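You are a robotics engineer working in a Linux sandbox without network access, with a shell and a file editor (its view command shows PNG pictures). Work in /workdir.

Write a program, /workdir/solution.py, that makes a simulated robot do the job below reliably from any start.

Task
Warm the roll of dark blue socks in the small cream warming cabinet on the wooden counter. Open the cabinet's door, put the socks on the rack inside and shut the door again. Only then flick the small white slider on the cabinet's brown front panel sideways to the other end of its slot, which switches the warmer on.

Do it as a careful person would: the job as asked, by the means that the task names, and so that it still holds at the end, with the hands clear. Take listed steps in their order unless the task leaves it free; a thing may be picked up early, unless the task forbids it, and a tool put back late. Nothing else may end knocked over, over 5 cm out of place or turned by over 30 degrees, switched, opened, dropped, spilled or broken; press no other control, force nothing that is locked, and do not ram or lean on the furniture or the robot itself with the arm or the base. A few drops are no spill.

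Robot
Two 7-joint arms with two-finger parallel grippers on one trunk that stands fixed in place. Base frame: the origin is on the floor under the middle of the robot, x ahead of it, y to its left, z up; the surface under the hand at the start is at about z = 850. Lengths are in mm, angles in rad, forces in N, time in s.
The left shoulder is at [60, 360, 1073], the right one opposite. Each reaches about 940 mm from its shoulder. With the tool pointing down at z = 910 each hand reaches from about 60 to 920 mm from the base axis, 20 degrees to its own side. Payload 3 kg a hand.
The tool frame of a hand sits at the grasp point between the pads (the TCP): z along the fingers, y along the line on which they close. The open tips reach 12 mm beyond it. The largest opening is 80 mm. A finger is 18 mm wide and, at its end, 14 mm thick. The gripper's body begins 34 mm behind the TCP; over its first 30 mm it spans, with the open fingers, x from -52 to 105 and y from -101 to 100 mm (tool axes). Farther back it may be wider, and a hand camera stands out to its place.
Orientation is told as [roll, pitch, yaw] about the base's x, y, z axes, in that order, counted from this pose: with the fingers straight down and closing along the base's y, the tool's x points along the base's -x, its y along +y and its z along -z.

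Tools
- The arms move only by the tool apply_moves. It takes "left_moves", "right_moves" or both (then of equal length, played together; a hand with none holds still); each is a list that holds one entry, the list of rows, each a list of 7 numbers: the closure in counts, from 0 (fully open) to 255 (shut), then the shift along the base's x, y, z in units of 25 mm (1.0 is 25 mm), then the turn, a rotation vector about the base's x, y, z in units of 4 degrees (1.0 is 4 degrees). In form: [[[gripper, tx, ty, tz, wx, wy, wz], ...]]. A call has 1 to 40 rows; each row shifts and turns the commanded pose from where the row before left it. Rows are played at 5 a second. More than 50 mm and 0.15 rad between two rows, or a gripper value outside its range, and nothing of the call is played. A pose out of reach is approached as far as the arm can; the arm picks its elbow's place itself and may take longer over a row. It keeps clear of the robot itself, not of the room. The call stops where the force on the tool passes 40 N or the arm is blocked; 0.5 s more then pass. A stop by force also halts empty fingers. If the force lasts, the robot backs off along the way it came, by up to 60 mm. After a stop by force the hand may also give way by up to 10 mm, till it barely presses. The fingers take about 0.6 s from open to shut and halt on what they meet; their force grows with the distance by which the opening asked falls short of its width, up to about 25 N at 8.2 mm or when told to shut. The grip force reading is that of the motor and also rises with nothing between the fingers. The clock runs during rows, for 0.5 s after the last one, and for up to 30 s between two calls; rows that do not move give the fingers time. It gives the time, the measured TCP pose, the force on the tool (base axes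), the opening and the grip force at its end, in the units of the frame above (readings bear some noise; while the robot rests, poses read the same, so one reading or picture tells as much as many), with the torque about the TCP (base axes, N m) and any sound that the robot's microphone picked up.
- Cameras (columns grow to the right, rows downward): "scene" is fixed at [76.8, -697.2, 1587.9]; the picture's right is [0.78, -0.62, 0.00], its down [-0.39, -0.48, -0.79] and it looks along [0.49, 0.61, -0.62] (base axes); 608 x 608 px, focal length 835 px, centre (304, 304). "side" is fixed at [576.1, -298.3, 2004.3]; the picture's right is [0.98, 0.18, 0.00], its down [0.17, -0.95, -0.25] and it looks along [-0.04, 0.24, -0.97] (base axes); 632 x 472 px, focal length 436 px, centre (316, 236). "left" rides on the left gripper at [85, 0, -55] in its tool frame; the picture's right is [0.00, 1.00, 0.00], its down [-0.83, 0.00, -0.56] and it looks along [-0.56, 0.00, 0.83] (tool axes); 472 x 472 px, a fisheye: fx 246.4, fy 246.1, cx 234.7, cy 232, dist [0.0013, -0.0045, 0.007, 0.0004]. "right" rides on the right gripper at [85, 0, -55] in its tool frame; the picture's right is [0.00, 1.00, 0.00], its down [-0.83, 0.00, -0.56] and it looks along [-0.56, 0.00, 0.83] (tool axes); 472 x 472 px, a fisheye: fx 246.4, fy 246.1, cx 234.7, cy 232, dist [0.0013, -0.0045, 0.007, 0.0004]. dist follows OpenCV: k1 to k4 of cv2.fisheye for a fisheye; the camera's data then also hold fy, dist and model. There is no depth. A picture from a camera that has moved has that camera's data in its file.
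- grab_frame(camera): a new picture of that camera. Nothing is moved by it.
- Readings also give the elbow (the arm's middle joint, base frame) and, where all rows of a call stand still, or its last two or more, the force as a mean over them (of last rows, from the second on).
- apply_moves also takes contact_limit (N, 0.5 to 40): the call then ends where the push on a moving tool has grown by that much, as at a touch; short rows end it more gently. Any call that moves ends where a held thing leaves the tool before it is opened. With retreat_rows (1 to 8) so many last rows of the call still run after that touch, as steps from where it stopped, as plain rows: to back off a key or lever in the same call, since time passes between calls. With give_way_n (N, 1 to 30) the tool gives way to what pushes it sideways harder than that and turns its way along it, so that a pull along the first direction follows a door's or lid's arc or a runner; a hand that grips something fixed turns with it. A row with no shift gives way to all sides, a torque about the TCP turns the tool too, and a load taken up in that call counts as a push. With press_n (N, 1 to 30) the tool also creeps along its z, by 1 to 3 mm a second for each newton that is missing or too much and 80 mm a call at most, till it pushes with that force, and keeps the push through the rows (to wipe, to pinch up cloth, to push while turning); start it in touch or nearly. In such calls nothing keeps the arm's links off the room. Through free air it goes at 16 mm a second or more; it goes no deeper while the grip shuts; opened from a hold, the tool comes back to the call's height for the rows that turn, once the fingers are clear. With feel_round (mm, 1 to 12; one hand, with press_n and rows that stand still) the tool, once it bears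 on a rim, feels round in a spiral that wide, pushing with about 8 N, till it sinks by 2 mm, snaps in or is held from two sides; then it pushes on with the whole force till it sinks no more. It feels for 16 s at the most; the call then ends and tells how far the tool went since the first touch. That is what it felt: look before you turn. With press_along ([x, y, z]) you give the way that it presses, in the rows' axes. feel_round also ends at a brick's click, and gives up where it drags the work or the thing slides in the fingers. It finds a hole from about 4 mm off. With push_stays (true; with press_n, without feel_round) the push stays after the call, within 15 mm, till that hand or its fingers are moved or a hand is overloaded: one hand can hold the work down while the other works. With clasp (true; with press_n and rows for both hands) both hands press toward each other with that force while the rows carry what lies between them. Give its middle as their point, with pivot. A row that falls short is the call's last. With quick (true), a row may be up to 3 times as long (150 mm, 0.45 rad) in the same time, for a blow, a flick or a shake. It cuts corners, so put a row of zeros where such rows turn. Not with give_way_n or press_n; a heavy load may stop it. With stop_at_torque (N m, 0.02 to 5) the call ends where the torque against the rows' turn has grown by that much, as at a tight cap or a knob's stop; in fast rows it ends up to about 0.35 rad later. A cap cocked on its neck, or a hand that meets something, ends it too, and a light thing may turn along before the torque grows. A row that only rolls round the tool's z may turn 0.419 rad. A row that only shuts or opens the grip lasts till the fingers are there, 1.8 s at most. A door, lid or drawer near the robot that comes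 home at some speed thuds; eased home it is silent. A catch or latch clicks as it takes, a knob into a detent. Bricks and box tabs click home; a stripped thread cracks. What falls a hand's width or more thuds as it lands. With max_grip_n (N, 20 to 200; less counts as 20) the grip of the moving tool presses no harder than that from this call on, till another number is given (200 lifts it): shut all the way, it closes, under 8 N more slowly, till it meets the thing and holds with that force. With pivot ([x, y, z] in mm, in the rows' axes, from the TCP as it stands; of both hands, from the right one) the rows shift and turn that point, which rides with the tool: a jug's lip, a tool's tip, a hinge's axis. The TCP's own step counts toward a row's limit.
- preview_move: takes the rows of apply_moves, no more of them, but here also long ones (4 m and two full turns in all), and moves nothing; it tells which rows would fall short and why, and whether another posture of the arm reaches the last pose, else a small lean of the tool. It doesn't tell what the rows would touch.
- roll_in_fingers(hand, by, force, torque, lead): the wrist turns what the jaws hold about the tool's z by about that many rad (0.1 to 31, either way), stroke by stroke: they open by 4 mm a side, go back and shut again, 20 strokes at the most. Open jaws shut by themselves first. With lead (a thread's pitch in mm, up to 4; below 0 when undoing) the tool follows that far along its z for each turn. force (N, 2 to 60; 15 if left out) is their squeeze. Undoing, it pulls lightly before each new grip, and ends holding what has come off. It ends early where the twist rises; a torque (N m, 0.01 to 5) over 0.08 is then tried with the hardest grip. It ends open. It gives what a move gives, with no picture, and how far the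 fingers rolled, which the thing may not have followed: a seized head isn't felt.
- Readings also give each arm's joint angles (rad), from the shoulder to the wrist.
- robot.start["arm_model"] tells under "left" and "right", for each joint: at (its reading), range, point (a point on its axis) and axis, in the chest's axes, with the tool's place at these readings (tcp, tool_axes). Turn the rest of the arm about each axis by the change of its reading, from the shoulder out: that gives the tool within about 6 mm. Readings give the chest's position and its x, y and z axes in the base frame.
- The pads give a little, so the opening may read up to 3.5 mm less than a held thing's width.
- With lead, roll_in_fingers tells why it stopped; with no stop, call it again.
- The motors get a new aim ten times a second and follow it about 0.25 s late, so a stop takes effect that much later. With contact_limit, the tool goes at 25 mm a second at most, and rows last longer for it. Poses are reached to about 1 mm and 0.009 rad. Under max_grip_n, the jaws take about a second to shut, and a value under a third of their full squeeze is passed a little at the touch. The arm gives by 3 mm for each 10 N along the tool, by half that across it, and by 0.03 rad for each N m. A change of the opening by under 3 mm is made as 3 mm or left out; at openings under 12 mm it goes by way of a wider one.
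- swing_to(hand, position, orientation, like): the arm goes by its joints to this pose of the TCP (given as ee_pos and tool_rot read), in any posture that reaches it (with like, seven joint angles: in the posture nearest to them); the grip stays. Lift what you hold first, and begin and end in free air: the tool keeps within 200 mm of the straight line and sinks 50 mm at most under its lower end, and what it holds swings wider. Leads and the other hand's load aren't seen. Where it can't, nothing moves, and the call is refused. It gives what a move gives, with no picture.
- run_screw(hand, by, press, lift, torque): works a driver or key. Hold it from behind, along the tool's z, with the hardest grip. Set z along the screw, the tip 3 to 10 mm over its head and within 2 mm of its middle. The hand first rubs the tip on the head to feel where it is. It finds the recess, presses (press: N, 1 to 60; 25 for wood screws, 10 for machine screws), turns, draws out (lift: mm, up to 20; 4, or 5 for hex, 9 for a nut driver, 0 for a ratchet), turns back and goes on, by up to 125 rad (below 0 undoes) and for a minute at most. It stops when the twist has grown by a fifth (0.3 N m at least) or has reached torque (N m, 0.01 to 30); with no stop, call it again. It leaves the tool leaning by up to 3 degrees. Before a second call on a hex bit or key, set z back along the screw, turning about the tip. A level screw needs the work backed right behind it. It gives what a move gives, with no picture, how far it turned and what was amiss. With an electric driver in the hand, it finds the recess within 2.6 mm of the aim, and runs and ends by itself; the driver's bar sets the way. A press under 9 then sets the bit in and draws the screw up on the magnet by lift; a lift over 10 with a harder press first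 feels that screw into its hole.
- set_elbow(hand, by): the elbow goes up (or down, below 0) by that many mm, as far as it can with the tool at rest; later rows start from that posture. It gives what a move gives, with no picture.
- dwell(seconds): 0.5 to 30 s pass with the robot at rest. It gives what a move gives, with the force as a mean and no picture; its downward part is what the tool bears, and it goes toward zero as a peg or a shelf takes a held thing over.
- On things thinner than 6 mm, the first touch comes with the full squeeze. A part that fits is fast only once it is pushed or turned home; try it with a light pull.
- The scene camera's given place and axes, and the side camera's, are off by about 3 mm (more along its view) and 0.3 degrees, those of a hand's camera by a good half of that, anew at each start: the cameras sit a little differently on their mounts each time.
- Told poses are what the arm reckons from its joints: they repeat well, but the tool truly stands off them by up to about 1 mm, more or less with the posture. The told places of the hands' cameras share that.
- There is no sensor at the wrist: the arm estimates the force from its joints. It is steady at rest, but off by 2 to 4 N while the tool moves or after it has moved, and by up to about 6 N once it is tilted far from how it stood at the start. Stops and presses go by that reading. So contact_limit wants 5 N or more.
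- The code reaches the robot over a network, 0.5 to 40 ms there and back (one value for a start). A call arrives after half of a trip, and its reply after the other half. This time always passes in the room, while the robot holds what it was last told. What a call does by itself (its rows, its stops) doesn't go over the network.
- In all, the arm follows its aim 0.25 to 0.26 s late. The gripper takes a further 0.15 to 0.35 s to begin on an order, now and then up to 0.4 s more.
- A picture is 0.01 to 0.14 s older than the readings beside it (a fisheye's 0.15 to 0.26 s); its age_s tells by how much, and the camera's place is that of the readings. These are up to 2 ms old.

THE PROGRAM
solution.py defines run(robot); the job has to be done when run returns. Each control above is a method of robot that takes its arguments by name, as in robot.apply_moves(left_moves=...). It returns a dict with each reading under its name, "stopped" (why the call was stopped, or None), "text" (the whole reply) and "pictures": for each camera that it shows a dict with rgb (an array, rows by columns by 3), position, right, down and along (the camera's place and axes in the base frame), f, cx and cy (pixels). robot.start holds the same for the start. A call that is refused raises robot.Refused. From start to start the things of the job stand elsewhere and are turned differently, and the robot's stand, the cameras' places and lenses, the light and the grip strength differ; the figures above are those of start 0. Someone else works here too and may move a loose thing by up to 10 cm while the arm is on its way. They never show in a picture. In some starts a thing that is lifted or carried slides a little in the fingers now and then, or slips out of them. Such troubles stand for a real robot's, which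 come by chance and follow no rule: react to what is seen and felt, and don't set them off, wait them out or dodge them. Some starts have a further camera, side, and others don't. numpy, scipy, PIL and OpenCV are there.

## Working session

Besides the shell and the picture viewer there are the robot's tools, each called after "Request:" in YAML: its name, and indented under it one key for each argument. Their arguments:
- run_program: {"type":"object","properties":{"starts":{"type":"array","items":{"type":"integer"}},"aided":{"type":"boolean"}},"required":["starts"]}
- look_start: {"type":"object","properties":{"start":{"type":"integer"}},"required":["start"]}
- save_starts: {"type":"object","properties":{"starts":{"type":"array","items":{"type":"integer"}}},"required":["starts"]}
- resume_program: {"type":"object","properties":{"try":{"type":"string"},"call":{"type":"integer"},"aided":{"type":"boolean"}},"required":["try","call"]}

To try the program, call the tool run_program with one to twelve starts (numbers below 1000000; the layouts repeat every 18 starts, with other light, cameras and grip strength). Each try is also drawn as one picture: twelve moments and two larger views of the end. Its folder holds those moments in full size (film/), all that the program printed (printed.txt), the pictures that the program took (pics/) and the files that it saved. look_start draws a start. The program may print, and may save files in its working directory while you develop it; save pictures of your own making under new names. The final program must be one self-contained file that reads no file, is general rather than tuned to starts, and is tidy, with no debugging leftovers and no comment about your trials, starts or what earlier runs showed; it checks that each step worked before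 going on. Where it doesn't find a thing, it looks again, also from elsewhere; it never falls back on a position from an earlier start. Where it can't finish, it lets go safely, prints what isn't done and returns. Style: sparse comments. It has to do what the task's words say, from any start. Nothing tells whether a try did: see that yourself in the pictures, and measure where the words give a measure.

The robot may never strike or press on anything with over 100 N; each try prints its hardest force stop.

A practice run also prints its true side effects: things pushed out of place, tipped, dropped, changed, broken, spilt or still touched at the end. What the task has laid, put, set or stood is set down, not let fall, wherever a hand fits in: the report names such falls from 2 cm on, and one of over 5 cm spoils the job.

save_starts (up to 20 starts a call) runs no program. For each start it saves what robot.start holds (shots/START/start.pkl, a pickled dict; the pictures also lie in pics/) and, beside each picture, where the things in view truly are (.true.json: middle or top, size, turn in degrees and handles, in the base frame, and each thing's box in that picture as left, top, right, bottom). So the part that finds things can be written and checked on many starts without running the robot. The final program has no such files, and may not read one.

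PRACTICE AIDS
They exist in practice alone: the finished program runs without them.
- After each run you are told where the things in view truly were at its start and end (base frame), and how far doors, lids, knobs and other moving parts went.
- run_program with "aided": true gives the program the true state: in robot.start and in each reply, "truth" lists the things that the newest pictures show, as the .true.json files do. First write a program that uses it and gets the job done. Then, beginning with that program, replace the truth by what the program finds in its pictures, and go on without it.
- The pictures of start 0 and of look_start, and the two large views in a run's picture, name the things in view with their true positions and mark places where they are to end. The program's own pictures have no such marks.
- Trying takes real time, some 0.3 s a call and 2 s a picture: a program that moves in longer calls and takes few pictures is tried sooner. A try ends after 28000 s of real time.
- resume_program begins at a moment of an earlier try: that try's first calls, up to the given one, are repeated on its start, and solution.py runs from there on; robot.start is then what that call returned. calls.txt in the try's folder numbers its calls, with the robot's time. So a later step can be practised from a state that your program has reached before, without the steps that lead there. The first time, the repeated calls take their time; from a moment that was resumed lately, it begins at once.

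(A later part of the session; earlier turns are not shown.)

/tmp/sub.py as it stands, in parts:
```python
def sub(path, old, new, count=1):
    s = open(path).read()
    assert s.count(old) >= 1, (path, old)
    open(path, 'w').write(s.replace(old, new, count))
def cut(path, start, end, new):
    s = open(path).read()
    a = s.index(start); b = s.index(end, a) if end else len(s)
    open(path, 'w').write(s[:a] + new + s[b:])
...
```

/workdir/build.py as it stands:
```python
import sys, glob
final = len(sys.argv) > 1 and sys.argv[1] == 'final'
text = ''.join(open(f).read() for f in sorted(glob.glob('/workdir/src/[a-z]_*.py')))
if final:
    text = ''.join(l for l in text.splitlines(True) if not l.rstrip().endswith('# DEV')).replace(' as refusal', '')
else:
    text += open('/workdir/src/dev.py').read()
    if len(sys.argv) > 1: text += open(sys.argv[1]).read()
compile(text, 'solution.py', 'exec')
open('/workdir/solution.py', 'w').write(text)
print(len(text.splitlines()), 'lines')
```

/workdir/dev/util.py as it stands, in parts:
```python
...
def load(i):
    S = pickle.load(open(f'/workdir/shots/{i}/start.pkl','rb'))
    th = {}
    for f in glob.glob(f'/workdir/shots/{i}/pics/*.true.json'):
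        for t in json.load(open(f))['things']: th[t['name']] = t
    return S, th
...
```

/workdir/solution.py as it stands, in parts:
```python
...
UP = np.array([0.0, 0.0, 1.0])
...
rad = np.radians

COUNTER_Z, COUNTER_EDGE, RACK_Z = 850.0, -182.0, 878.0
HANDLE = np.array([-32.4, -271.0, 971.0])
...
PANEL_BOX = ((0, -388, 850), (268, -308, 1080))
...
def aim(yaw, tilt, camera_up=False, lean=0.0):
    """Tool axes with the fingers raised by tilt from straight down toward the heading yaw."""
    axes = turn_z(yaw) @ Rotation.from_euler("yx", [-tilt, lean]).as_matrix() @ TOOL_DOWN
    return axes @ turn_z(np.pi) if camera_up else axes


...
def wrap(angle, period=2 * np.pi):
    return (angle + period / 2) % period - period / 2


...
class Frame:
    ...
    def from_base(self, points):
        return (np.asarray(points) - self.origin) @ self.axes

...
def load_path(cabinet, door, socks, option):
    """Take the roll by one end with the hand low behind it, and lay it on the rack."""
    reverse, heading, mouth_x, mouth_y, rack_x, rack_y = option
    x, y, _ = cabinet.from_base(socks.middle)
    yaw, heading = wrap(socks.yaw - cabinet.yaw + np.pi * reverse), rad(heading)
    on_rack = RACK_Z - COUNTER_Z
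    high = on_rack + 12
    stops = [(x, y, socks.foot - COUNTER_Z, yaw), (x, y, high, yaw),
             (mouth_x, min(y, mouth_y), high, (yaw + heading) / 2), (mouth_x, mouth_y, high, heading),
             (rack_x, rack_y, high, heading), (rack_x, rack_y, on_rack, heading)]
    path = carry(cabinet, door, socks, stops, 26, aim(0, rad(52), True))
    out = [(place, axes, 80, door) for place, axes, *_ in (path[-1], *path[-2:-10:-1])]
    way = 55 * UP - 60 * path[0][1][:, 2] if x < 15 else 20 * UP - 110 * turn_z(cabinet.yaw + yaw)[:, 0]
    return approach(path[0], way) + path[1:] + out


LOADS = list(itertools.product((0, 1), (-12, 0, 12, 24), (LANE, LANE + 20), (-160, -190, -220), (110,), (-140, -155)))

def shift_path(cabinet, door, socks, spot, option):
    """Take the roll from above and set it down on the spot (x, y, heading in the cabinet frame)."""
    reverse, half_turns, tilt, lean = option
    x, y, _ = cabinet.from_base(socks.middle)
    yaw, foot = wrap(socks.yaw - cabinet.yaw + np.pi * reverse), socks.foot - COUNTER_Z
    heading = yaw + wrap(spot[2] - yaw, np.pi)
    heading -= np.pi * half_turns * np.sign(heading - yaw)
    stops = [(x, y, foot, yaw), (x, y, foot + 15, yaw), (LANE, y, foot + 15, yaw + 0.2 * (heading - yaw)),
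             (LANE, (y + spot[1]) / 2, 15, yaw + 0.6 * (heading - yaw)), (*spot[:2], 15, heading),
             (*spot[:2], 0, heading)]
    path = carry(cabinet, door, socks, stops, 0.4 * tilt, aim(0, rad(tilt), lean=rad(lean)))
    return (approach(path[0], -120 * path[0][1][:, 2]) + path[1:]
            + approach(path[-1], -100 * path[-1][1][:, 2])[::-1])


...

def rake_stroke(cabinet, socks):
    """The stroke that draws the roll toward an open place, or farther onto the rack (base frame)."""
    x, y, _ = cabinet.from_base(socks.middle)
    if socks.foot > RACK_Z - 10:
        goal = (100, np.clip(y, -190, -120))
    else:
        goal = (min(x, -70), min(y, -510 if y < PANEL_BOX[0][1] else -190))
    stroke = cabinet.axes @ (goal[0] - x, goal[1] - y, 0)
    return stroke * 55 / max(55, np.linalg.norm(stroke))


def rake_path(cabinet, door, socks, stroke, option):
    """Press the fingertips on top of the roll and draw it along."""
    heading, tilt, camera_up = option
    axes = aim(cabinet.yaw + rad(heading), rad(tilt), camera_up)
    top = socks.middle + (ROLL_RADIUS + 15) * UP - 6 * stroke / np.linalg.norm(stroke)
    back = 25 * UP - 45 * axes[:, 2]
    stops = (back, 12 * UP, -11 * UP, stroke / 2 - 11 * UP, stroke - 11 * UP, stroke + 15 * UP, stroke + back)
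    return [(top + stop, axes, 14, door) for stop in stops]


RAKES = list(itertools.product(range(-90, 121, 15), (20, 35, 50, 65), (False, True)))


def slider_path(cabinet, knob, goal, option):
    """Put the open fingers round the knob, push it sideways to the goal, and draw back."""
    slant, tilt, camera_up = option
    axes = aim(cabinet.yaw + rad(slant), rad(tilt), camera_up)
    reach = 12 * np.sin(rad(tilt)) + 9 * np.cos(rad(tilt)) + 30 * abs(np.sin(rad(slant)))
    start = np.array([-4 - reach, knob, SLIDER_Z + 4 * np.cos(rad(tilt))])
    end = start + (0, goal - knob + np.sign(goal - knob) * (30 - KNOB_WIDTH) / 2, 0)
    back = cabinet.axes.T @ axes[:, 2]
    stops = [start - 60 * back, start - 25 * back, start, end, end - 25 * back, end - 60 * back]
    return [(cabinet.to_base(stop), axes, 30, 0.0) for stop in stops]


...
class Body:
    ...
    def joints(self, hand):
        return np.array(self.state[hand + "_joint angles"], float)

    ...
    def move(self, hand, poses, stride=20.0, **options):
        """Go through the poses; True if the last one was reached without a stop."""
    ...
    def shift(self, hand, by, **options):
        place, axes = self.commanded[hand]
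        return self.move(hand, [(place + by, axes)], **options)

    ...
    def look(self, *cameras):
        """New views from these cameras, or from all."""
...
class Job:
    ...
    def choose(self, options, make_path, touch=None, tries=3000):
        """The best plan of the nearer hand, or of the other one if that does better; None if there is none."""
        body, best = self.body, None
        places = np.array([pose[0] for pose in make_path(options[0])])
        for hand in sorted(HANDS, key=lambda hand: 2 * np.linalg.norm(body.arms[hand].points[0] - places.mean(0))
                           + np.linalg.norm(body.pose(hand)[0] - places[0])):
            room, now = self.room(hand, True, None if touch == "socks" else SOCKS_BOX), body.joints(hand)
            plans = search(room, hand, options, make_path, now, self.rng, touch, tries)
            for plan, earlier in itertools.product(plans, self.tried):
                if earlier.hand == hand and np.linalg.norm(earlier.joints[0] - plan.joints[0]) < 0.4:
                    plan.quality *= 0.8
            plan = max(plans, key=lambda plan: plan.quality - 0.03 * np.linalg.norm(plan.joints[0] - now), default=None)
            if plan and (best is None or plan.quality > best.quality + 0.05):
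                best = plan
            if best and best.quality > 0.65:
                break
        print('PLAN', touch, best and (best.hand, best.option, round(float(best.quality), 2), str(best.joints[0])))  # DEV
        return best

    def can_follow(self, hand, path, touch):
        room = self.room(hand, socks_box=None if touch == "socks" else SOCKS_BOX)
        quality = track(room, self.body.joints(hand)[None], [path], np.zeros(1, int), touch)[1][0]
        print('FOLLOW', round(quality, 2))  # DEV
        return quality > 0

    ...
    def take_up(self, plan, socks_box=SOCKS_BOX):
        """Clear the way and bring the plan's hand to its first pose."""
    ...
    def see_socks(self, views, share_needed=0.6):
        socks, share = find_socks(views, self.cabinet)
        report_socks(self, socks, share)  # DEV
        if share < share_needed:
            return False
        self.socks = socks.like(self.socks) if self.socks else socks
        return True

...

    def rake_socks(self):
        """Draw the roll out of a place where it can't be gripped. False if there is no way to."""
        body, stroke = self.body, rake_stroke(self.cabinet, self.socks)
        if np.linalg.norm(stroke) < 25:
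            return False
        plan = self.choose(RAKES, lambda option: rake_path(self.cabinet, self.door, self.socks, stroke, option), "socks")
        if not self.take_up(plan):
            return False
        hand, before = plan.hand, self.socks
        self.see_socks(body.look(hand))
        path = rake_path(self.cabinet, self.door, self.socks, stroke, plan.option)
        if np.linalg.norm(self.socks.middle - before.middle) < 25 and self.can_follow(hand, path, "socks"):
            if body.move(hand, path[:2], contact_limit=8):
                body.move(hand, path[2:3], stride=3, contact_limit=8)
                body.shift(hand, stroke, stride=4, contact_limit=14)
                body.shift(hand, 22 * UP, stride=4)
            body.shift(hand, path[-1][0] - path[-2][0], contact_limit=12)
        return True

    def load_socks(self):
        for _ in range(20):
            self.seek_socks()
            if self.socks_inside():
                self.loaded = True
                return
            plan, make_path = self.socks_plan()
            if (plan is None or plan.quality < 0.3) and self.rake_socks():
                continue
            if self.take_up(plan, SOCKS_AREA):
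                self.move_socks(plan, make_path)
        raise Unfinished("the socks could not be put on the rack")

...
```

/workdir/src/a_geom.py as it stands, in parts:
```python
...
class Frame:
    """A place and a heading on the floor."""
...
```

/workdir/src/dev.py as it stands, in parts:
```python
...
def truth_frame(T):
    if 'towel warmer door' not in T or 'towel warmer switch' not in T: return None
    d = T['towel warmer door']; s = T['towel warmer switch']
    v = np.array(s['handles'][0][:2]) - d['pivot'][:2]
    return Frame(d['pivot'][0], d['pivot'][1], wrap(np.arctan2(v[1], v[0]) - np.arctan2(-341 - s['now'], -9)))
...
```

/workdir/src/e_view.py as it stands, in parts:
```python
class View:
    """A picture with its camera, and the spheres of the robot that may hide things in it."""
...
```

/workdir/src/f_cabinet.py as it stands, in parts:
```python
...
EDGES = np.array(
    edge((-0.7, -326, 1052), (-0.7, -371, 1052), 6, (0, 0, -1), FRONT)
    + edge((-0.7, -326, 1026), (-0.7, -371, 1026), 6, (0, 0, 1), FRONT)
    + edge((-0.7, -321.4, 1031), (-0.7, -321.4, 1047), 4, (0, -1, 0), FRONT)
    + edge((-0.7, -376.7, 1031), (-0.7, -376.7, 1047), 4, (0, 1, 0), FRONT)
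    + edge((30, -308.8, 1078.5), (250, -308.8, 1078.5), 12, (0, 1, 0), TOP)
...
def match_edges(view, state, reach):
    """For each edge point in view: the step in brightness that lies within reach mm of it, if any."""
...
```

```bash
cd /workdir; grep -v "^ SW\|swing\|^REST\|^ROUTE" runs/017_start30/log.txt | cut -c1-200 | grep -v "^PLAN socks ('.*', (., .*110\|^LOOK" | head -120
```

```text
SUPPORT 9.0 8.0
DOOR None
PLAN None ('left', (0, 55, 300, False), 1.0, '[-0.53 -0.87  0.36  2.53  0.28  1.43 -0.33]')
SUPPORT 31.0 -7.0
DOOR 88.20093200097759
SOCKS (array([ -21., -262.,  880.]), -70, 0) 1.0 err [ 2.   3.2 -3. ] 0
PLAN socks None
PLAN socks None
PLAN socks None
PLAN socks None
PLAN socks None
PLAN socks ('left', (-15, 35, False), 1.0, '[-1.52 -1.11  1.74  1.94  1.58  0.75 -0.7 ]')
  l play3 t 448.6 [374.7, 370.5, 1163.5] F [-0.2, 2.1, -0.8] op 13.9 0.1  door 90.7 sw 0.0 socks [712.0, 78.0, 883.0] -70.0 49 
SOCKS (array([ -22., -263.,  880.]), 111, 0) 1.0 err [ 2.4  1.8 -3.1] 1
FOLLOW 1.5
  l play4 t 457.8 [716.1, 74.2, 934.0] F [-2.0, -0.3, 0.0] op 13.9 0.0  door 90.7 sw 0.0 socks [712.0, 78.0, 883.0] -70.0 49 
  l play8 t 459.1 [716.0, 74.2, 929.9] F [-0.8, -0.6, -1.0] op 13.9 0.0  door 90.7 sw 0.0 socks [712.0, 78.0, 882.0] -71.0 48 ["stopped in row 4 (left hand): the force on the tool changed by as much a
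  l play13 t 462.3 [666.6, 74.6, 930.2] F [0.2, -0.3, -2.2] op 13.9 0.0  door 90.7 sw 0.0 socks [711.0, 79.0, 883.0] -71.0 48 
  l play6 t 464.0 [666.8, 73.7, 952.3] F [0.8, 0.4, -2.4] op 13.9 0.0  door 90.7 sw 0.0 socks [711.0, 79.0, 883.0] -71.0 48 
  l play3 t 466.6 [641.9, 80.9, 998.7] F [-0.6, 0.0, -2.7] op 13.9 0.0  door 90.7 sw 0.0 socks [711.0, 79.0, 883.0] -71.0 48 
SOCKS (array([ -25., -261.,  880.]), 110, 0) 1.0 err [ 0.8  0.1 -3.1] 1
PLAN socks None
PLAN socks ('left', (0, 0, 20, 12), 0.03, '[-1.6  -0.88  1.74  1.96  1.35  0.99 -1.68]')
PLAN socks ('left', (0, 0, 20, 12), 0.03, '[-1.6  -0.89  1.74  1.96  1.35  0.99 -1.68]')
PLAN socks ('left', (0, 1, 20, 12), 0.03, '[-1.6  -0.88  1.74  1.96  1.35  0.99 -1.68]')
PLAN socks None
PLAN socks ('left', (-15, 35, False), 1.0, '[-1.58 -0.87  1.91  1.96  1.38  0.53 -0.68]')
SOCKS (array([ -23., -262.,  880.]), -71, 0) 1.0 err [ 2.3  1.6 -3.1] 0
FOLLOW 1.5
  l play4 t 496.9 [714.7, 76.8, 934.1] F [-2.1, -0.3, -0.4] op 13.9 0.0  door 90.7 sw 0.0 socks [711.0, 79.0, 883.0] -71.0 48 
  l play8 t 498.2 [714.7, 76.2, 929.7] F [-1.2, 0.3, 1.2] op 13.9 0.1  door 90.7 sw 0.0 socks [711.0, 79.0, 882.0] -71.0 48 ["stopped in row 4 (left hand): the force on the tool changed by as much as 
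  l play12 t 501.1 [669.1, 76.1, 930.2] F [-0.7, -0.4, -1.4] op 13.9 0.1  door 90.7 sw 0.0 socks [710.0, 80.0, 883.0] -72.0 48 
  l play6 t 502.8 [669.3, 76.7, 952.4] F [0.4, 0.8, -2.2] op 13.9 0.0  door 90.7 sw 0.0 socks [710.0, 80.0, 883.0] -72.0 48 
  l play3 t 505.4 [644.1, 82.9, 998.9] F [0.6, 0.1, -1.9] op 13.9 0.0  door 90.7 sw 0.0 socks [710.0, 80.0, 883.0] -72.0 48 
SOCKS (array([ -25., -261.,  880.]), 109, 0) 1.0 err [ 1.5  0.4 -3.1] 1
PLAN socks None
PLAN socks ('left', (0, 0, 20, 12), 0.0, '[-1.69 -0.64  1.93  1.98  1.12  0.79 -1.62]')
PLAN socks ('left', (0, 0, 20, 12), 0.0, '[-1.69 -0.64  1.93  1.98  1.12  0.79 -1.62]')
PLAN socks ('left', (0, 1, 20, 12), 0.0, '[-1.69 -0.64  1.93  1.98  1.12  0.79 -1.62]')
PLAN socks None
PLAN socks ('left', (0, 35, False), 1.0, '[-1.52 -1.01  1.83  1.94  1.25  0.56 -0.24]')
SOCKS (array([ -25., -261.,  880.]), -70, 0) 1.0 err [ 1.3  0.5 -3. ] 2
FOLLOW 1.18
  l play4 t 537.0 [713.1, 77.3, 935.0] F [-1.8, 0.1, -1.8] op 13.9 0.1  door 90.7 sw 0.0 socks [710.0, 80.0, 883.0] -72.0 48 
  l play8 t 538.7 [712.6, 76.7, 923.9] F [-0.5, -0.7, 1.0] op 13.9 0.1  door 90.7 sw 0.0 socks [710.0, 80.0, 879.0] -72.0 48 ["stopped in row 6 (left hand): the force on the tool changed by as much as
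  l play12 t 541.6 [668.6, 76.7, 924.1] F [0.5, 0.2, -1.6] op 13.9 0.2  door 90.7 sw 0.0 socks [712.0, 82.0, 882.0] -76.0 40 
  l play6 t 543.4 [668.7, 77.0, 946.3] F [-0.6, 0.6, -2.4] op 13.9 0.1  door 90.7 sw 0.0 socks [713.0, 82.0, 883.0] -77.0 38 
  l play3 t 546.0 [643.0, 78.1, 993.3] F [-0.2, -0.2, -2.4] op 13.9 0.1  door 90.7 sw 0.0 socks [713.0, 82.0, 883.0] -77.0 37 
SOCKS (array([ -23., -258.,  880.]), -77, 0) 1.0 err [ 1.1  0.3 -3. ] 0
PLAN socks None
PLAN socks None
PLAN socks None
PLAN socks None
PLAN socks None
PLAN socks ('left', (-15, 35, False), 1.0, '[-1.7  -0.68  2.09  1.98  1.17  0.37 -0.61]')
SOCKS (array([ -23., -258.,  880.]), -77, 0) 1.0 err [ 1.3 -0.3 -3. ] 0
FOLLOW 1.05
  l play4 t 570.4 [714.9, 80.2, 935.1] F [-0.8, -0.2, -1.8] op 13.9 0.1  door 90.7 sw 0.0 socks [713.0, 82.0, 883.0] -77.0 37 
  l play8 t 572.2 [715.0, 79.7, 925.2] F [0.0, 0.1, -0.8] op 13.9 0.1  door 90.7 sw 0.0 socks [712.0, 82.0, 881.0] -78.0 38 ["stopped in row 7 (left hand): the force on the tool changed by as much as 
  l play12 t 575.2 [667.8, 80.0, 924.6] F [-1.0, -1.8, -1.7] op 13.9 0.4  door 90.7 sw 0.0 socks [693.0, 78.0, 883.0] -78.0 74 
  l play6 t 576.9 [667.5, 79.3, 947.5] F [-1.3, 0.3, -1.9] op 13.9 0.0  door 90.7 sw 0.0 socks [692.0, 78.0, 884.0] -78.0 76 
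  l play3 t 579.5 [642.8, 85.9, 993.9] F [1.7, 0.4, -1.2] op 13.9 0.1  door 90.7 sw 0.0 socks [692.0, 78.0, 884.0] -78.0 76 
SOCKS (array([ -39., -262.,  880.]), -78, 0) 1.0 err [ 2.6  5.1 -4. ] 0
PLAN socks None
PLAN socks ('left', (0, 0, 20, 12), 0.29, '[-1.81 -0.47  2.1   2.01  0.96  0.71 -1.69]')
PLAN socks ('left', (0, 0, 20, 12), 0.29, '[-1.81 -0.46  2.11  2.01  0.95  0.71 -1.69]')
PLAN socks ('left', (0, 1, 20, 12), 0.29, '[-1.81 -0.46  2.11  2.01  0.95  0.71 -1.69]')
PLAN socks None
PLAN socks ('left', (0, 35, False), 1.0, '[-1.54 -0.81  1.95  2.01  1.01  0.39 -0.13]')
SOCKS (array([ -41., -262.,  880.]), 99, 0) 1.0 err [ 1.5  3.3 -4. ] -3
FOLLOW 1.36
  l play4 t 612.7 [696.1, 76.1, 934.7] F [-1.5, 0.2, -2.0] op 13.9 0.0  door 90.7 sw 0.0 socks [692.0, 78.0, 884.0] -78.0 76 
  l play8 t 614.2 [696.5, 76.6, 926.4] F [0.2, 0.4, -0.7] op 13.9 0.0  door 90.7 sw 0.0 socks [692.0, 78.0, 881.0] -78.0 76 ["stopped in row 5 (left hand): the force on the tool changed by as much as 
  l play8 t 616.3 [665.2, 76.0, 927.6] F [0.6, -0.1, -0.3] op 13.9 0.1  door 90.7 sw 0.0 socks [678.0, 75.0, 882.0] -79.0 102 
  l play6 t 618.0 [665.5, 76.1, 948.6] F [0.4, 0.7, -3.1] op 13.9 0.1  door 90.7 sw 0.0 socks [676.0, 75.0, 884.0] -80.0 104 
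  l play3 t 620.6 [639.4, 76.4, 995.7] F [0.8, 1.3, -2.6] op 13.9 0.1  door 90.7 sw 0.0 socks [676.0, 75.0, 884.0] -80.0 104 
SOCKS (array([ -54., -264.,  880.]), -80, 0) 1.0 err [ 1.5  6.3 -4. ] 0
PLAN socks None
PLAN socks ('left', (0, 0, 20, 12), 0.9, '[-1.79 -0.41  2.11  2.06  0.92  0.68 -1.69]')
  l play3 t 631.1 [639.4, 76.1, 995.5] F [0.0, -0.1, -1.7] op 79.9 0.0  door 90.7 sw 0.0 socks [676.0, 75.0, 884.0] -80.0 104 
SOCKS (array([ -55., -260.,  880.]), -80, 0) 0.99 err [-2.5  6.2 -4. ] 0
FOLLOW -0.02
SOCKS (array([ -54., -261.,  880.]), -80, 0) 0.99 err [-2.   6.7 -4. ] 0
PLAN socks None
PLAN socks ('left', (0, 0, 20, 12), 0.9, '[-1.64 -0.58  1.89  2.05  1.12  0.81 -1.79]')
SOCKS (array([ -55., -261.,  880.]), 100, 0) 0.99 err [-2.1  6.3 -4. ] 0
FOLLOW -0.02
SOCKS (array([ -54., -261.,  880.]), -80, 0) 0.99 err [-1.9  6.7 -4. ] 0
PLAN socks None
PLAN socks ('left', (0, 0, 20, 12), 0.9, '[-1.56 -0.8   1.73  2.03  1.32  1.   -1.86]')
SOCKS (array([ -55., -260.,  880.]), -80, 0) 0.99 err [-2.4  5.9 -4. ] 0
FOLLOW 0.89
  l play4 t 663.6 [657.9, 107.4, 948.5] F [-0.8, 0.1, 0.1] op 79.9 0.0  door 90.7 sw 0.0 socks [676.0, 75.0, 884.0] -80.0 104 
SOCKS (array([ -55., -261.,  880.]), -80, 0) 0.98 err [-2.1  6.1 -4. ] 0
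FOLLOW -0.02
  l play3 t 666.1 [645.9, 121.1, 992.2] F [-0.1, -0.5, -1.5] op 79.9 0.2  door 90.7 sw 0.0 socks [676.0, 75.0, 884.0] -80.0 104 
SOCKS (array([ -54., -261.,  880.]), 100, 0) 0.98 err [-1.9  6.4 -4. ] 0
PLAN socks None
PLAN socks ('left', (0, 0, 20, 12), 0.9, '[-1.53 -1.05  1.59  2.02  1.5   1.21 -1.89]')
SOCKS (array([ -55., -261.,  880.]), 100, 0) 0.99 err [-2.2  6.2 -4. ] 0
FOLLOW -0.02
SOCKS (array([ -54., -261.,  880.]), -80, 0) 0.98 err [-2.   6.5 -4. ] 0
PLAN socks None
PLAN socks ('left', (0, 0, 20, 12), 0.9, '[-2.01 -0.3   2.36  2.09  0.75  0.59 -1.6 ]')
SOCKS (array([ -55., -261.,  880.]), -80, 0) 0.99 err [-1.7  6.3 -4. ] 0
FOLLOW -0.02
SOCKS (array([ -54., -261.,  880.]), -80, 0) 0.99 err [-1.7  6.5 -4. ] 0
PLAN socks None
PLAN socks ('left', (0, 0, 20, 12), 0.9, '[-0.63  0.39  1.01  2.13 -0.25  0.46 -0.93]')
SOCKS (array([ -55., -260.,  880.]), -80, 0) 0.99 err [-2.3  6.3 -4. ] 0
FOLLOW -0.02
SOCKS (array([ -54., -261.,  880.]), 100, 0) 0.99 err [-2.1  6.7 -4. ] 0
PLAN socks None
PLAN socks ('left', (0, 0, 20, 12), 0.9, '[-0.43  0.3   0.81  2.14 -0.02  0.45 -1.09]')
SOCKS (array([ -55., -260.,  880.]), 100, 0) 0.98 err [-2.8  6.2 -4. ] 0
FOLLOW -0.02
SOCKS (array([ -54., -260.,  880.]), 100, 0) 0.98 err [-2.5  6.6 -4. ] 0
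PLAN socks None
PLAN socks ('left', (0, 0, 20, 12), 0.9, '[-0.19  0.25  0.58  2.13  0.15  0.45 -1.21]')
SOCKS (array([ -55., -260.,  880.]), -80, 0) 0.98 err [-2.4  6.4 -4. ] 0
```

```bash
cd /workdir && cat dev/sub.py && rm -rf /tmp/src_v12 && cp -r src /tmp/src_v12 && python3 - <<'EOF'
exec(open('/workdir/dev/sub.py').read())
sub(D, '''    reverse, half_turns, tilt, lean = option
''', '''    reverse, reverse_after, tilt, lean = option
''')
sub(D, '''    heading = yaw + wrap(spot[2] - yaw, np.pi)
    heading -= np.pi * half_turns * np.sign(heading - yaw)
''', '''    heading = yaw + wrap(spot[2] + np.pi * reverse_after - yaw)
''')
cut(D, 'def rake_stroke', 'def slider_path', '''def rake_stroke(cabinet, socks):
    """The stroke that takes the roll toward an open place, or farther onto the rack (base frame)."""
    x, y, _ = cabinet.from_base(socks.middle)
    if socks.foot > RACK_Z - 10:
        goal = (100, np.clip(y, -190, -120))
    elif y < PANEL_BOX[0][1]:
        goal = (min(x, -55), min(y, -510))
    else:
        goal = (-65, y) if x > -45 else (x, min(y, -190))
    stroke = cabinet.axes @ (goal[0] - x, goal[1] - y, 0)
    return stroke * 55 / max(55, np.linalg.norm(stroke))


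def rake_path(cabinet, door, socks, stroke, option):
    """Bring the fingertips down behind the roll's crest and draw it along."""
    heading, tilt, camera_up = option
    axes, way = aim(cabinet.yaw + rad(heading), rad(tilt), camera_up), stroke / np.linalg.norm(stroke)
    start = socks.middle + 22 * UP - (22 + 30 * abs(way @ socks.along)) * way
    back = 45 * UP - 45 * axes[:, 2]
    stops = (back, 30 * UP, 0, stroke / 2, stroke, stroke + 30 * UP, stroke + back)
    return [(start + stop, axes, 14, door) for stop in stops]


STEEP_RAKES, FLAT_RAKES = (list(itertools.product(range(-90, 121, 15), tilts, (False, True)))
                           for tilts in ((20, 35), (50, 65)))


''')
cut(I, '    def rake_socks', '    def load_socks', '''    def rake_socks(self):
        """Draw the roll out of a place where it can't be gripped. False if there is no way to."""
        def make_path(option):
            return rake_path(self.cabinet, self.door, self.socks, stroke, option)

        body, stroke = self.body, rake_stroke(self.cabinet, self.socks)
        if np.linalg.norm(stroke) < 15:
            return False
        plan = self.choose(STEEP_RAKES, make_path, "socks")
        if plan is None or plan.quality < 0.25:
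            plan = self.choose(FLAT_RAKES, make_path, "socks") or plan
        if not self.take_up(plan):
            return False
        hand, before = plan.hand, self.socks
        self.see_socks(body.look(hand))
        path = make_path(plan.option)
        if np.linalg.norm(self.socks.middle - before.middle) < 25 and self.can_follow(hand, path, "socks"):
            if body.move(hand, path[:2], contact_limit=8):
                body.move(hand, path[2:3], stride=3, contact_limit=14)
                body.shift(hand, stroke, stride=4, contact_limit=14)
                body.move(hand, path[-2:-1], stride=4)
            body.shift(hand, path[-1][0] - path[-2][0], contact_limit=12)
        return True

''')
sub(I, '''                if earlier.hand == hand and np.linalg.norm(earlier.joints[0] - plan.joints[0]) < 0.4:
''', '''                alike = earlier.option == plan.option or np.linalg.norm(earlier.joints[0] - plan.joints[0]) < 0.4
                if earlier.hand == hand and alike:
''')
sub(D, '''    reverse, heading, mouth_x, mouth_y, rack_x, rack_y = option
''', '''    reverse, heading, mouth_x, mouth_y, rack_y = option
''')
sub(D, '''             (rack_x, rack_y, high, heading), (rack_x, rack_y, on_rack, heading)]''', '''             (RACK_X, rack_y, high, heading), (RACK_X, rack_y, on_rack, heading)]''')
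sub(D, '''(-160, -190, -220), (110,), (-140, -155)))''', '''(-160, -190, -220), (-140, -155)))''')
sub(D, "goal = (100, np.clip", "goal = (RACK_X, np.clip")
sub(A, "COUNTER_Z, COUNTER_EDGE, RACK_Z = 850.0, -182.0, 878.0", "COUNTER_Z, COUNTER_EDGE, RACK_X, RACK_Z = 850.0, -182.0, 110.0, 878.0")
EOF
python3 dev/mkresume.py 30 && python3 build.py /tmp/resume.py && python3 -m pyflakes solution.py 2>/dev/null | head
```

```text
def sub(path, old, new, count=1):
    s = open(path).read()
    assert s.count(old) >= 1, (path, old)
    open(path, 'w').write(s.replace(old, new, count))
def cut(path, start, end, new):
    s = open(path).read()
    a = s.index(start); b = s.index(end, a) if end else len(s)
    open(path, 'w').write(s[:a] + new + s[b:])
A, B, C, D, E, F, G, H, I = ('/workdir/src/' + n + '.py' for n in ('a_geom', 'b_plan', 'c_route', 'd_paths', 'e_view', 'f_cabinet', 'g_socks', 'h_body', 'i_job'))
1405 lines
```

Request:
resume_program:
  try: "runs/014_start30"
  call: 182
  aided: true

```text
start 30: the program ran to its end; ended at 604 s after 122 calls; force stops 0; side effects: none; picture: runs/018_start30/film.png
truly, at the start (base frame, mm): towel warmer door middle [740.0, 184.0, 971.0], turned to 0.0 degrees (shut 0.0, open 105.0); rolled socks middle [600.0, -190.0, 880.0], turned -91.0 degrees; towel warmer switch middle [724.0, -3.0, 960.0], slid to 0.0 (shut 0.0, open 14.0); green hot towel middle [663.0, -413.0, 853.0], its own corners [[591.0, -324.0, 853.0], [575.0, -481.0, 853.0], [731.0, -499.0, 853.0], [747.0, -343.0, 853.0]], 100% lying open; towel warmer middle [866.0, 145.0, 965.0], turned -90.0 degrees; rechargeable battery middle [840.0, -420.0, 874.0], turned 180.0 degrees; battery charger middle [922.0, -320.0, 874.0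], turned -90.0 degrees
truly, at the end (base frame, mm): towel warmer door middle [580.0, 331.0, 971.0], turned to 90.7 degrees (shut 0.0, open 105.0); rolled socks middle [845.0, 183.0, 908.0], turned 12.0 degrees; towel warmer switch middle [727.0, -4.0, 960.0], slid to 0.0 (shut 0.0, open 14.0); green hot towel middle [663.0, -413.0, 853.0], its own corners [[591.0, -324.0, 853.0], [575.0, -481.0, 853.0], [731.0, -499.0, 853.0], [747.0, -343.0, 853.0]], 100% lying open; rinsing cup middle [670.0, -660.0, 894.0], turned 180.0 degrees
truly, parts that move: towel warmer door turns from 0 (shut) to 105 (open) degrees: 0 at the start, 0 to 90.7 on the way, 90.7 at the end; towel warmer switch slides from 0 (shut) to 14 (open) mm: 0 at the start, 0 to 0 on the way, 0 at the end; second linen door turns from 0 (shut) to 105 (open) degrees: 0 at the start, 0 to 0 on the way, 0 at the end; first linen door turns from 0 (shut) to 105 (open) degrees: 0 at the start, 0 to 0 on the way, 0 at the end
Done: loaded
```

```bash
cd /workdir && grep -v "^ SW\|swing\|^REST\|^ROUTE" runs/018_start30/log.txt | cut -c1-170 | grep -v "^PLAN socks ('.*', (., .*, -1[45][05])\|^LOOK\|PLAN socks None" | head -70; python3 dev/mkresume.py 31 && python3 build.py /tmp/resume.py
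```

```text
SUPPORT 9.0 8.0
DOOR None
PLAN None ('left', (0, 55, 300, False), 1.0, '[-0.53 -0.87  0.36  2.53  0.28  1.43 -0.33]')
SUPPORT 31.0 -10.0
DOOR 88.19370945570543
SOCKS (array([ -20., -263.,  880.]), -69, 0) 1.0 err [ 2.4  3.3 -3. ] 1
PLAN socks ('left', (-30, 35, False), 0.36, '[ 0.14  0.43  0.25  1.97 -0.01  0.15 -0.17]')
  l play3 t 446.4 [374.3, 370.4, 1163.5] F [-1.2, 1.2, 0.0] op 13.9 0.0  door 90.7 sw 0.0 socks [712.0, 78.0, 883.0] -70.0 49 
SOCKS (array([ -24., -260.,  880.]), 110, 0) 1.0 err [-1.1  0.7 -3.1] 0
FOLLOW 0.63
  l play4 t 455.6 [740.5, 77.8, 932.4] F [0.0, 0.5, -1.9] op 13.9 0.0  door 90.7 sw 0.0 socks [712.0, 78.0, 883.0] -70.0 49 
  l play11 t 458.3 [741.8, 77.7, 906.0] F [1.5, -1.0, 6.5] op 13.9 0.0  door 90.7 sw 0.0 socks [704.0, 84.0, 879.0] -92.0 0 
  l play12 t 461.2 [696.4, 78.3, 902.4] F [1.5, -0.7, -1.1] op 13.9 0.0  door 90.7 sw 0.0 socks [659.0, 101.0, 880.0] -118.0 13 
  l play8 t 463.3 [696.5, 77.6, 932.6] F [-0.3, 0.5, -2.4] op 13.9 0.0  door 90.7 sw 0.0 socks [665.0, 98.0, 880.0] -118.0 0 
  l play3 t 466.1 [673.5, 90.7, 984.0] F [-1.6, 1.2, -2.4] op 13.9 0.1  door 90.7 sw 0.0 socks [665.0, 98.0, 880.0] -118.0 0 
SOCKS (array([ -74., -237.,  880.]), 62, 0) 1.0 err [ 0.9 -3.1 -0. ] 0
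PLAN socks ('left', (0, 0, 0, 12), 0.88, '[-0.02  0.24  0.44  2.04 -0.13  0.68 -1.58]')
  l play3 t 476.5 [673.6, 90.7, 984.3] F [-1.7, 1.0, -2.6] op 79.9 0.1  door 90.7 sw 0.0 socks [665.0, 98.0, 880.0] -118.0 0 
SOCKS (array([ -71., -235.,  880.]), 62, 0) 1.0 err [-2.6 -1.7 -0. ] 0
FOLLOW 0.88
  l play4 t 484.6 [647.0, 109.5, 953.5] F [-0.4, 0.1, 0.1] op 79.9 0.1  door 90.7 sw 0.0 socks [665.0, 98.0, 880.0] -118.0 0 
SOCKS (array([ -71., -235.,  880.]), 62, 0) 1.0 err [-2.7 -1.2 -0. ] 0
FOLLOW 0.88
  l play5 t 489.5 [660.7, 102.6, 882.3] F [-1.0, 0.9, 0.0] op 79.9 0.1  door 90.7 sw 0.0 socks [665.0, 98.0, 880.0] -118.0 0 
STILL 1.0
  l play3 t 492.6 [661.3, 102.0, 883.4] F [-1.9, 2.3, 2.8] op 39.8 26.6  door 90.7 sw 0.0 socks [661.0, 100.0, 880.0] -118.0 2 
  l play2 t 493.6 [660.5, 101.8, 897.8] F [0.0, 1.2, -2.5] op 38.4 26.5  door 90.7 sw 0.0 socks [660.0, 100.0, 894.0] -118.0 3 
  l play37 t 502.6 [641.8, 89.3, 905.4] F [4.7, 0.2, 10.9] op 31.3 28.3  door 90.7 sw 0.0 socks [648.0, 97.0, 880.0] -42.0 17 
  l play14 t 507.0 [641.9, 78.5, 904.3] F [0.2, 5.6, 12.6] op 31.6 28.2  door 90.7 sw 0.0 socks [639.0, 90.0, 879.0] 8.0 14 
  l play4 t 509.2 [641.0, 75.3, 906.8] F [-3.4, -0.6, 9.3] op 22.1 0.1  door 90.7 sw 0.0 socks [638.0, 93.0, 875.0] 9.0 1 ["stopped in row 3 (left hand): the force on the
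  l play3 t 512.5 [641.0, 74.8, 910.4] F [0.3, 0.9, 2.3] op 79.6 0.5  door 90.7 sw 0.0 socks [635.0, 110.0, 880.0] 10.0 33 
  l play6 t 516.1 [642.3, 59.4, 976.1] F [-1.3, 0.9, -0.7] op 79.6 0.1  door 90.7 sw 0.0 socks [637.0, 94.0, 880.0] 10.0 0 
SOCKS (array([ -96., -251.,  880.]), 10, 0) 1.0 err [-2.  -1.9 -0. ] 0
SOCKS (array([ -93., -246.,  880.]), 11, 0) 1.0 err [ 1.3  2.4 -0.1] 1
FOLLOW 0.57
  l play4 t 528.8 [585.4, 82.4, 937.9] F [0.3, -0.2, -1.3] op 79.6 0.0  door 90.7 sw 0.0 socks [637.0, 94.0, 880.0] 10.0 0 
SOCKS (array([ -95., -246.,  880.]), 11, 0) 1.0 err [-0.6  2.7 -0. ] 1
FOLLOW 0.69
  l play5 t 533.5 [611.9, 88.0, 882.4] F [0.6, -0.6, -2.0] op 79.6 0.0  door 90.7 sw 0.0 socks [637.0, 94.0, 880.0] 10.0 0 
STILL 1.0
  l play3 t 536.0 [611.0, 87.4, 883.1] F [0.3, -0.9, -2.3] op 49.0 16.9  door 90.7 sw 0.0 socks [639.0, 93.0, 880.0] 11.0 0 ['stopped in row 3 (left hand): the held thing
  l play3 t 537.1 [611.0, 87.6, 883.2] F [0.4, -0.8, -2.6] op 39.4 26.7  door 90.7 sw 0.0 socks [639.0, 93.0, 880.0] 12.0 0 
  l play4 t 538.5 [611.2, 87.1, 922.4] F [0.7, -0.5, -3.8] op 39.1 27.0  door 90.7 sw 0.0 socks [639.0, 93.0, 919.0] 12.0 0 
  l play14 t 542.9 [615.1, 143.5, 922.7] F [-2.0, 0.2, -2.3] op 39.1 26.0  door 90.7 sw 0.0 socks [643.0, 149.0, 919.0] 12.0 0 
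  l play14 t 546.1 [657.1, 150.2, 924.3] F [-0.2, 0.1, -1.6] op 0.0 22.2  door 90.7 sw 0.0 socks [668.0, 157.0, 880.0] 12.0 7 ['stopped in row 3 (left hand): the held thi
BACK OUT False 14
  l play3 t 547.9 [656.8, 150.4, 924.5] F [0.0, 0.6, -3.6] op 79.9 0.1  door 90.7 sw 0.0 socks [669.0, 153.0, 880.0] 12.0 0 
  l play3 t 550.1 [614.4, 142.5, 923.3] F [1.0, -0.7, -2.6] op 79.9 0.0  door 90.7 sw 0.0 socks [669.0, 153.0, 880.0] 12.0 0 
  l play4 t 553.5 [582.2, 136.2, 987.5] F [1.2, -0.3, -2.2] op 79.9 0.1  door 90.7 sw 0.0 socks [669.0, 153.0, 880.0] 12.0 0 
SOCKS (array([ -61., -187.,  880.]), 12, 0) 1.0 err [ 1.9  2.5 -0. ] 0
SOCKS (array([ -61., -186.,  880.]), 13, 0) 1.0 err [ 1.3  3.  -0.1] 1
FOLLOW 0.63
  l play4 t 563.1 [616.9, 140.1, 938.5] F [0.0, -1.6, -2.1] op 79.9 0.1  door 90.7 sw 0.0 socks [669.0, 153.0, 880.0] 12.0 0 
SOCKS (array([ -63., -187.,  880.]), 13, 0) 1.0 err [-0.3  2.8 -0. ] 1
FOLLOW 0.63
  l play5 t 567.7 [643.1, 145.9, 883.2] F [1.2, 0.0, -0.4] op 79.9 0.0  door 90.7 sw 0.0 socks [669.0, 153.0, 880.0] 12.0 0 
STILL 1.0
  l play3 t 570.9 [643.0, 145.9, 883.5] F [0.6, 0.3, 0.8] op 39.4 27.0  door 90.7 sw 0.0 socks [672.0, 152.0, 880.0] 13.0 0 
  l play5 t 572.4 [643.0, 145.5, 922.9] F [0.3, -0.2, -3.5] op 39.1 26.8  door 90.7 sw 0.0 socks [672.0, 152.0, 919.0] 13.0 0 
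  l play9 t 575.8 [634.3, 142.4, 923.1] F [0.3, -1.0, -2.5] op 39.1 26.8  door 90.7 sw 0.0 socks [664.0, 148.0, 919.0] 12.0 0 
  l play14 t 584.9 [815.8, 177.1, 923.3] F [-0.2, -0.5, -2.5] op 39.1 26.8  door 90.7 sw 0.0 socks [845.0, 183.0, 920.0] 12.0 0 
  l play4 t 587.3 [815.9, 177.4, 911.2] F [0.2, 0.4, -1.5] op 39.1 26.7  door 90.7 sw 0.0 socks [845.0, 183.0, 908.0] 12.0 0 
  l play3 t 588.8 [816.0, 177.4, 911.2] F [-0.1, 0.5, -1.5] op 79.9 0.0  door 90.7 sw 0.0 socks [845.0, 183.0, 908.0] 12.0 0 
  l play15 t 597.2 [633.7, 141.9, 923.5] F [0.7, 0.2, -2.9] op 79.9 0.0  door 90.7 sw 0.0 socks [845.0, 183.0, 908.0] 12.0 0 
SOCKS (array([ 113., -157.,  908.]), 13, 0) 1.0 err [0.  2.3 0. ] 1
Done: loaded
1405 lines
```

Request:
resume_program:
  try: "runs/014_start31"
  call: 120
  aided: true

```text
start 31: the program ran to its end; ended at 511 s after 105 calls; force stops 0; side effects: none; picture: runs/019_start31/film.png
truly, at the start (base frame, mm): towel warmer door middle [393.0, 795.0, 971.0], turned to 0.0 degrees (shut 0.0, open 105.0); rolled socks middle [658.0, 450.0, 880.0], turned -54.0 degrees; towel warmer switch middle [514.0, 652.0, 960.0], slid to 0.0 (shut 0.0, open 14.0)
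truly, at the end (base frame, mm): towel warmer door middle [214.0, 758.0, 971.0], turned to 72.5 degrees (shut 0.0, open 105.0); rolled socks middle [568.0, 589.0, 882.0], turned 2.0 degrees; towel warmer rack top [481.0, 884.0, 878.0], turned -45.0 degrees; towel warmer switch middle [514.0, 652.0, 960.0], slid to 0.0 (shut 0.0, open 14.0)
truly, parts that move: towel warmer door turns from 0 (shut) to 105 (open) degrees: 0 at the start, 0 to 72.5 on the way, 72.5 at the end; towel warmer switch slides from 0 (shut) to 14 (open) mm: 0 at the start, 0 to 0 on the way, 0 at the end; second linen door turns from 0 (shut) to 105 (open) degrees: 0 at the start, 0 to 0 on the way, 0 at the end
Stopped the socks could not be put on the rack
```

```bash
cd /workdir && grep -v "^ SW\|swing\|^REST\|^ROUTE" runs/019_start31/log.txt | cut -c1-170 | head -50
```

```text
LOOK 1 () 282.2
SUPPORT 37.0 17.0
DOOR 0.33916405003001326
LOOK 2 () 285.3
SOCKS (array([ -13., -424.,  880.]), -44, 0) 0.99 err [ 1.5  5.1 -2. ] -1
PLAN socks None
PLAN socks None
PLAN socks None
PLAN socks None
PLAN socks None
PLAN socks None
PLAN socks None
LOOK 3 () 296.1
SOCKS (array([ -13., -424.,  880.]), -45, 0) 0.99 err [ 1.6  4.9 -2. ] -2
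PLAN socks None
PLAN socks None
PLAN socks None
PLAN socks None
PLAN socks None
PLAN socks None
PLAN socks None
LOOK 4 () 308.7
SOCKS (array([ -13., -424.,  880.]), -45, 0) 0.99 err [ 1.5  5.  -2. ] -2
PLAN socks None
PLAN socks None
PLAN socks None
PLAN socks None
PLAN socks None
PLAN socks None
PLAN socks None
LOOK 5 () 320.8
SOCKS (array([ -12., -424.,  880.]), -45, 0) 0.99 err [ 1.6  5.2 -2. ] -1
PLAN socks None
PLAN socks None
PLAN socks None
PLAN socks None
PLAN socks None
PLAN socks None
PLAN socks None
LOOK 6 () 333.8
SOCKS (array([ -13., -424.,  880.]), -44, 0) 0.99 err [ 1.3  5.1 -2. ] -1
PLAN socks None
PLAN socks None
PLAN socks None
PLAN socks None
PLAN socks None
PLAN socks None
PLAN socks None
LOOK 7 () 346.9
SOCKS (array([ -13., -424.,  880.]), -44, 0) 0.99 err [ 1.4  5.2 -2. ] -1
```

View /workdir/runs/019_start31/film.png

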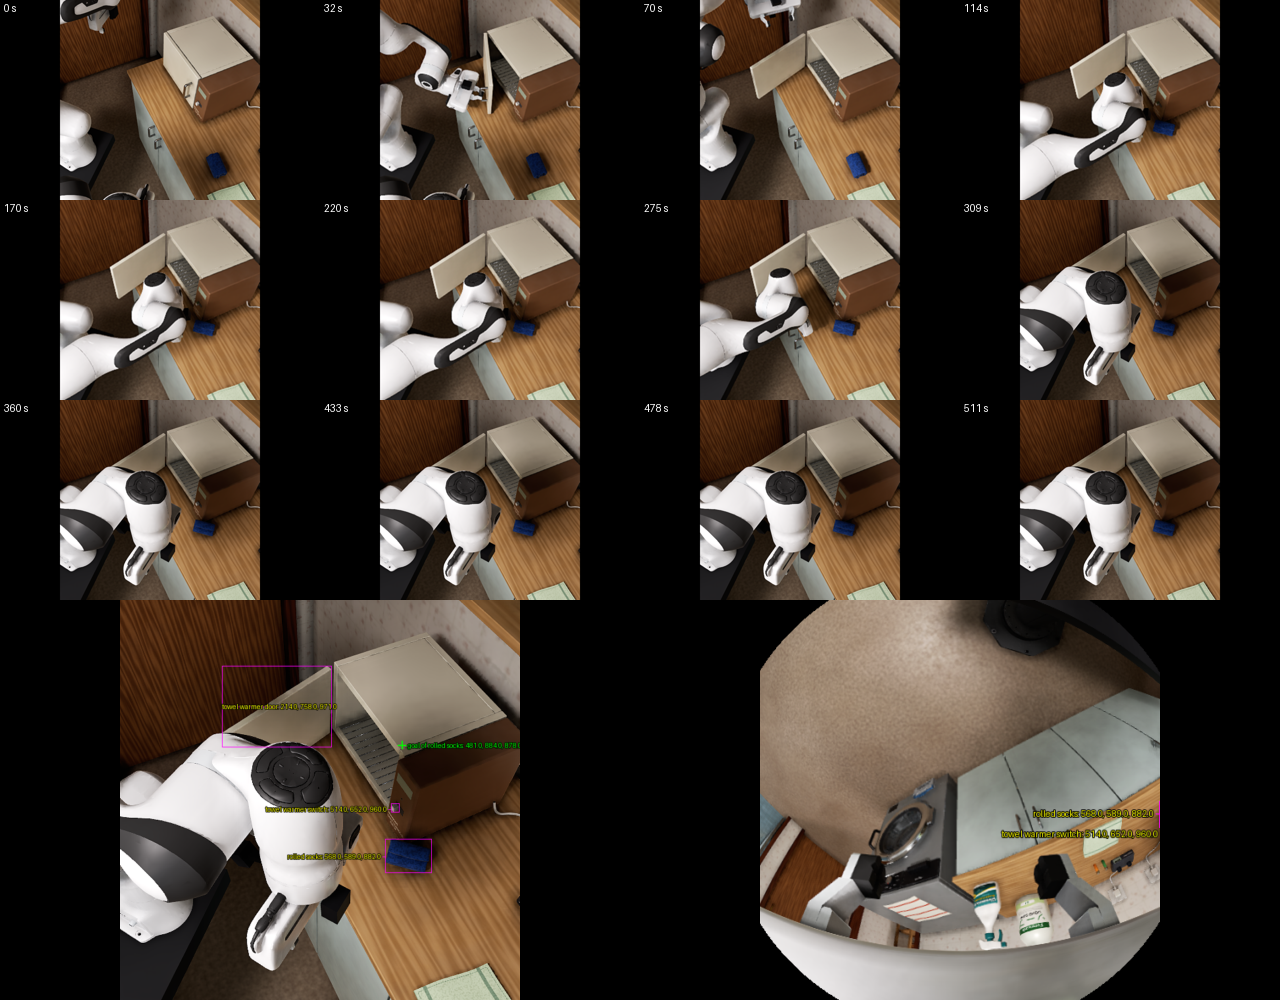

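```bash
cd /workdir && cat dev/common.py; cat dev/t20.py | head -40; ls runs/*/look*.pkl | wc -l
```

```text
import time, sys, os
for f in sorted(os.listdir('/workdir/src')):
    if f[1] == '_' and f.endswith('.py'): exec(open(f'/workdir/src/{f}').read())
exec(open('/workdir/dev/util.py').read())
def start_views(S, cams=None):
    arms = {h: Arm(S, h) for h in HANDS}
    C = np.concatenate([arms[h].spheres(np.array(S[h + '_joint angles']), S[h + '_opening'])[0] for h in HANDS])
    Rr = np.concatenate([arms[h].radii for h in HANDS])
    return {n: View(p, C, Rr) for n, p in S['pictures'].items() if cams is None or n in cams}
def load_look(d, n):
    L = pickle.load(open(f'/workdir/runs/{d}/look{n:02d}.pkl', 'rb'))
    return L, {k: View(p, L['centres'], L['radii']) for k, p in L['pictures'].items()}
exec(open('/workdir/src/dev.py').read())
print = builtins.print
exec(open('/workdir/dev/common.py').read())
for d in sorted(os.listdir('/workdir/runs')):
    if d < sys.argv[1] or d[:3] == '009': continue
    last = None
    for f in sorted(glob.glob(f'/workdir/runs/{d}/look*.pkl')):
        L = pickle.load(open(f, 'rb')); T = truth_frame(L['truth'])
        door = L['truth']['towel warmer door']['now']
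        if len(L['pictures']) == 1 or door == last: continue
        last = door
        V = [View(p, L['centres'], L['radii']) for k, p in L['pictures'].items() if k != 'side']
        print(d, f[-6:-4], door, end=' ')
        a = find_door(V, Frame(*(T.origin[:2] + (1, -1)), T.yaw + 0.003)); print('   ->', a if a is None else round(np.degrees(a), 1))
941
```

```bash
cd /workdir && cat > dev/t30.py <<'EOF'
# per look (all-camera looks; with and without the side camera): found / seen door-edge points per angle, by edge group
exec(open('/workdir/dev/common.py').read())
part = int(sys.argv[1]); out = []
angles = rad(np.arange(0, 106, 1.5)); on = EDGES[:, 12] > 0
dirs = [d for d in sorted(os.listdir('/workdir/runs')) if d >= '010' and d[:3] != '012']
for d in dirs[part::2]:
    T = None; n = 0
    for f in sorted(glob.glob(f'/workdir/runs/{d}/look*.pkl')):
        L = pickle.load(open(f, 'rb'))
        if len(L['pictures']) == 1: continue
        T = truth_frame(L['truth'])
        if T is None: continue
        n += 1
        if n > 9: break
        door = L['truth']['towel warmer door']['now']
        C = Frame(*(T.origin[:2] + (1, -1)), T.yaw + 0.003); R = {}
        for k, p in L['pictures'].items():
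            v = View(p, L['centres'], L['radii'])
            m = [match_edges(v, np.array([*C.origin[:2], C.yaw, a, 0]), 7)[:2] for a in angles]
            R[k] = np.array(m)[:, :, on]
        out.append((d, f[-6:-4], door, R))
pickle.dump(out, open(f'/tmp/doors{part}.pkl', 'wb'))
EOF
(OMP_NUM_THREADS=1 python3 dev/t30.py 0 & OMP_NUM_THREADS=1 python3 dev/t30.py 1; wait); ls -la /tmp/doors*.pkl
```

```text
-rw-r--r-- 1 agent agent 4144934 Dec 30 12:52 /tmp/doors0.pkl
-rw-r--r-- 1 agent agent 4074091 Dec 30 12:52 /tmp/doors1.pkl
```

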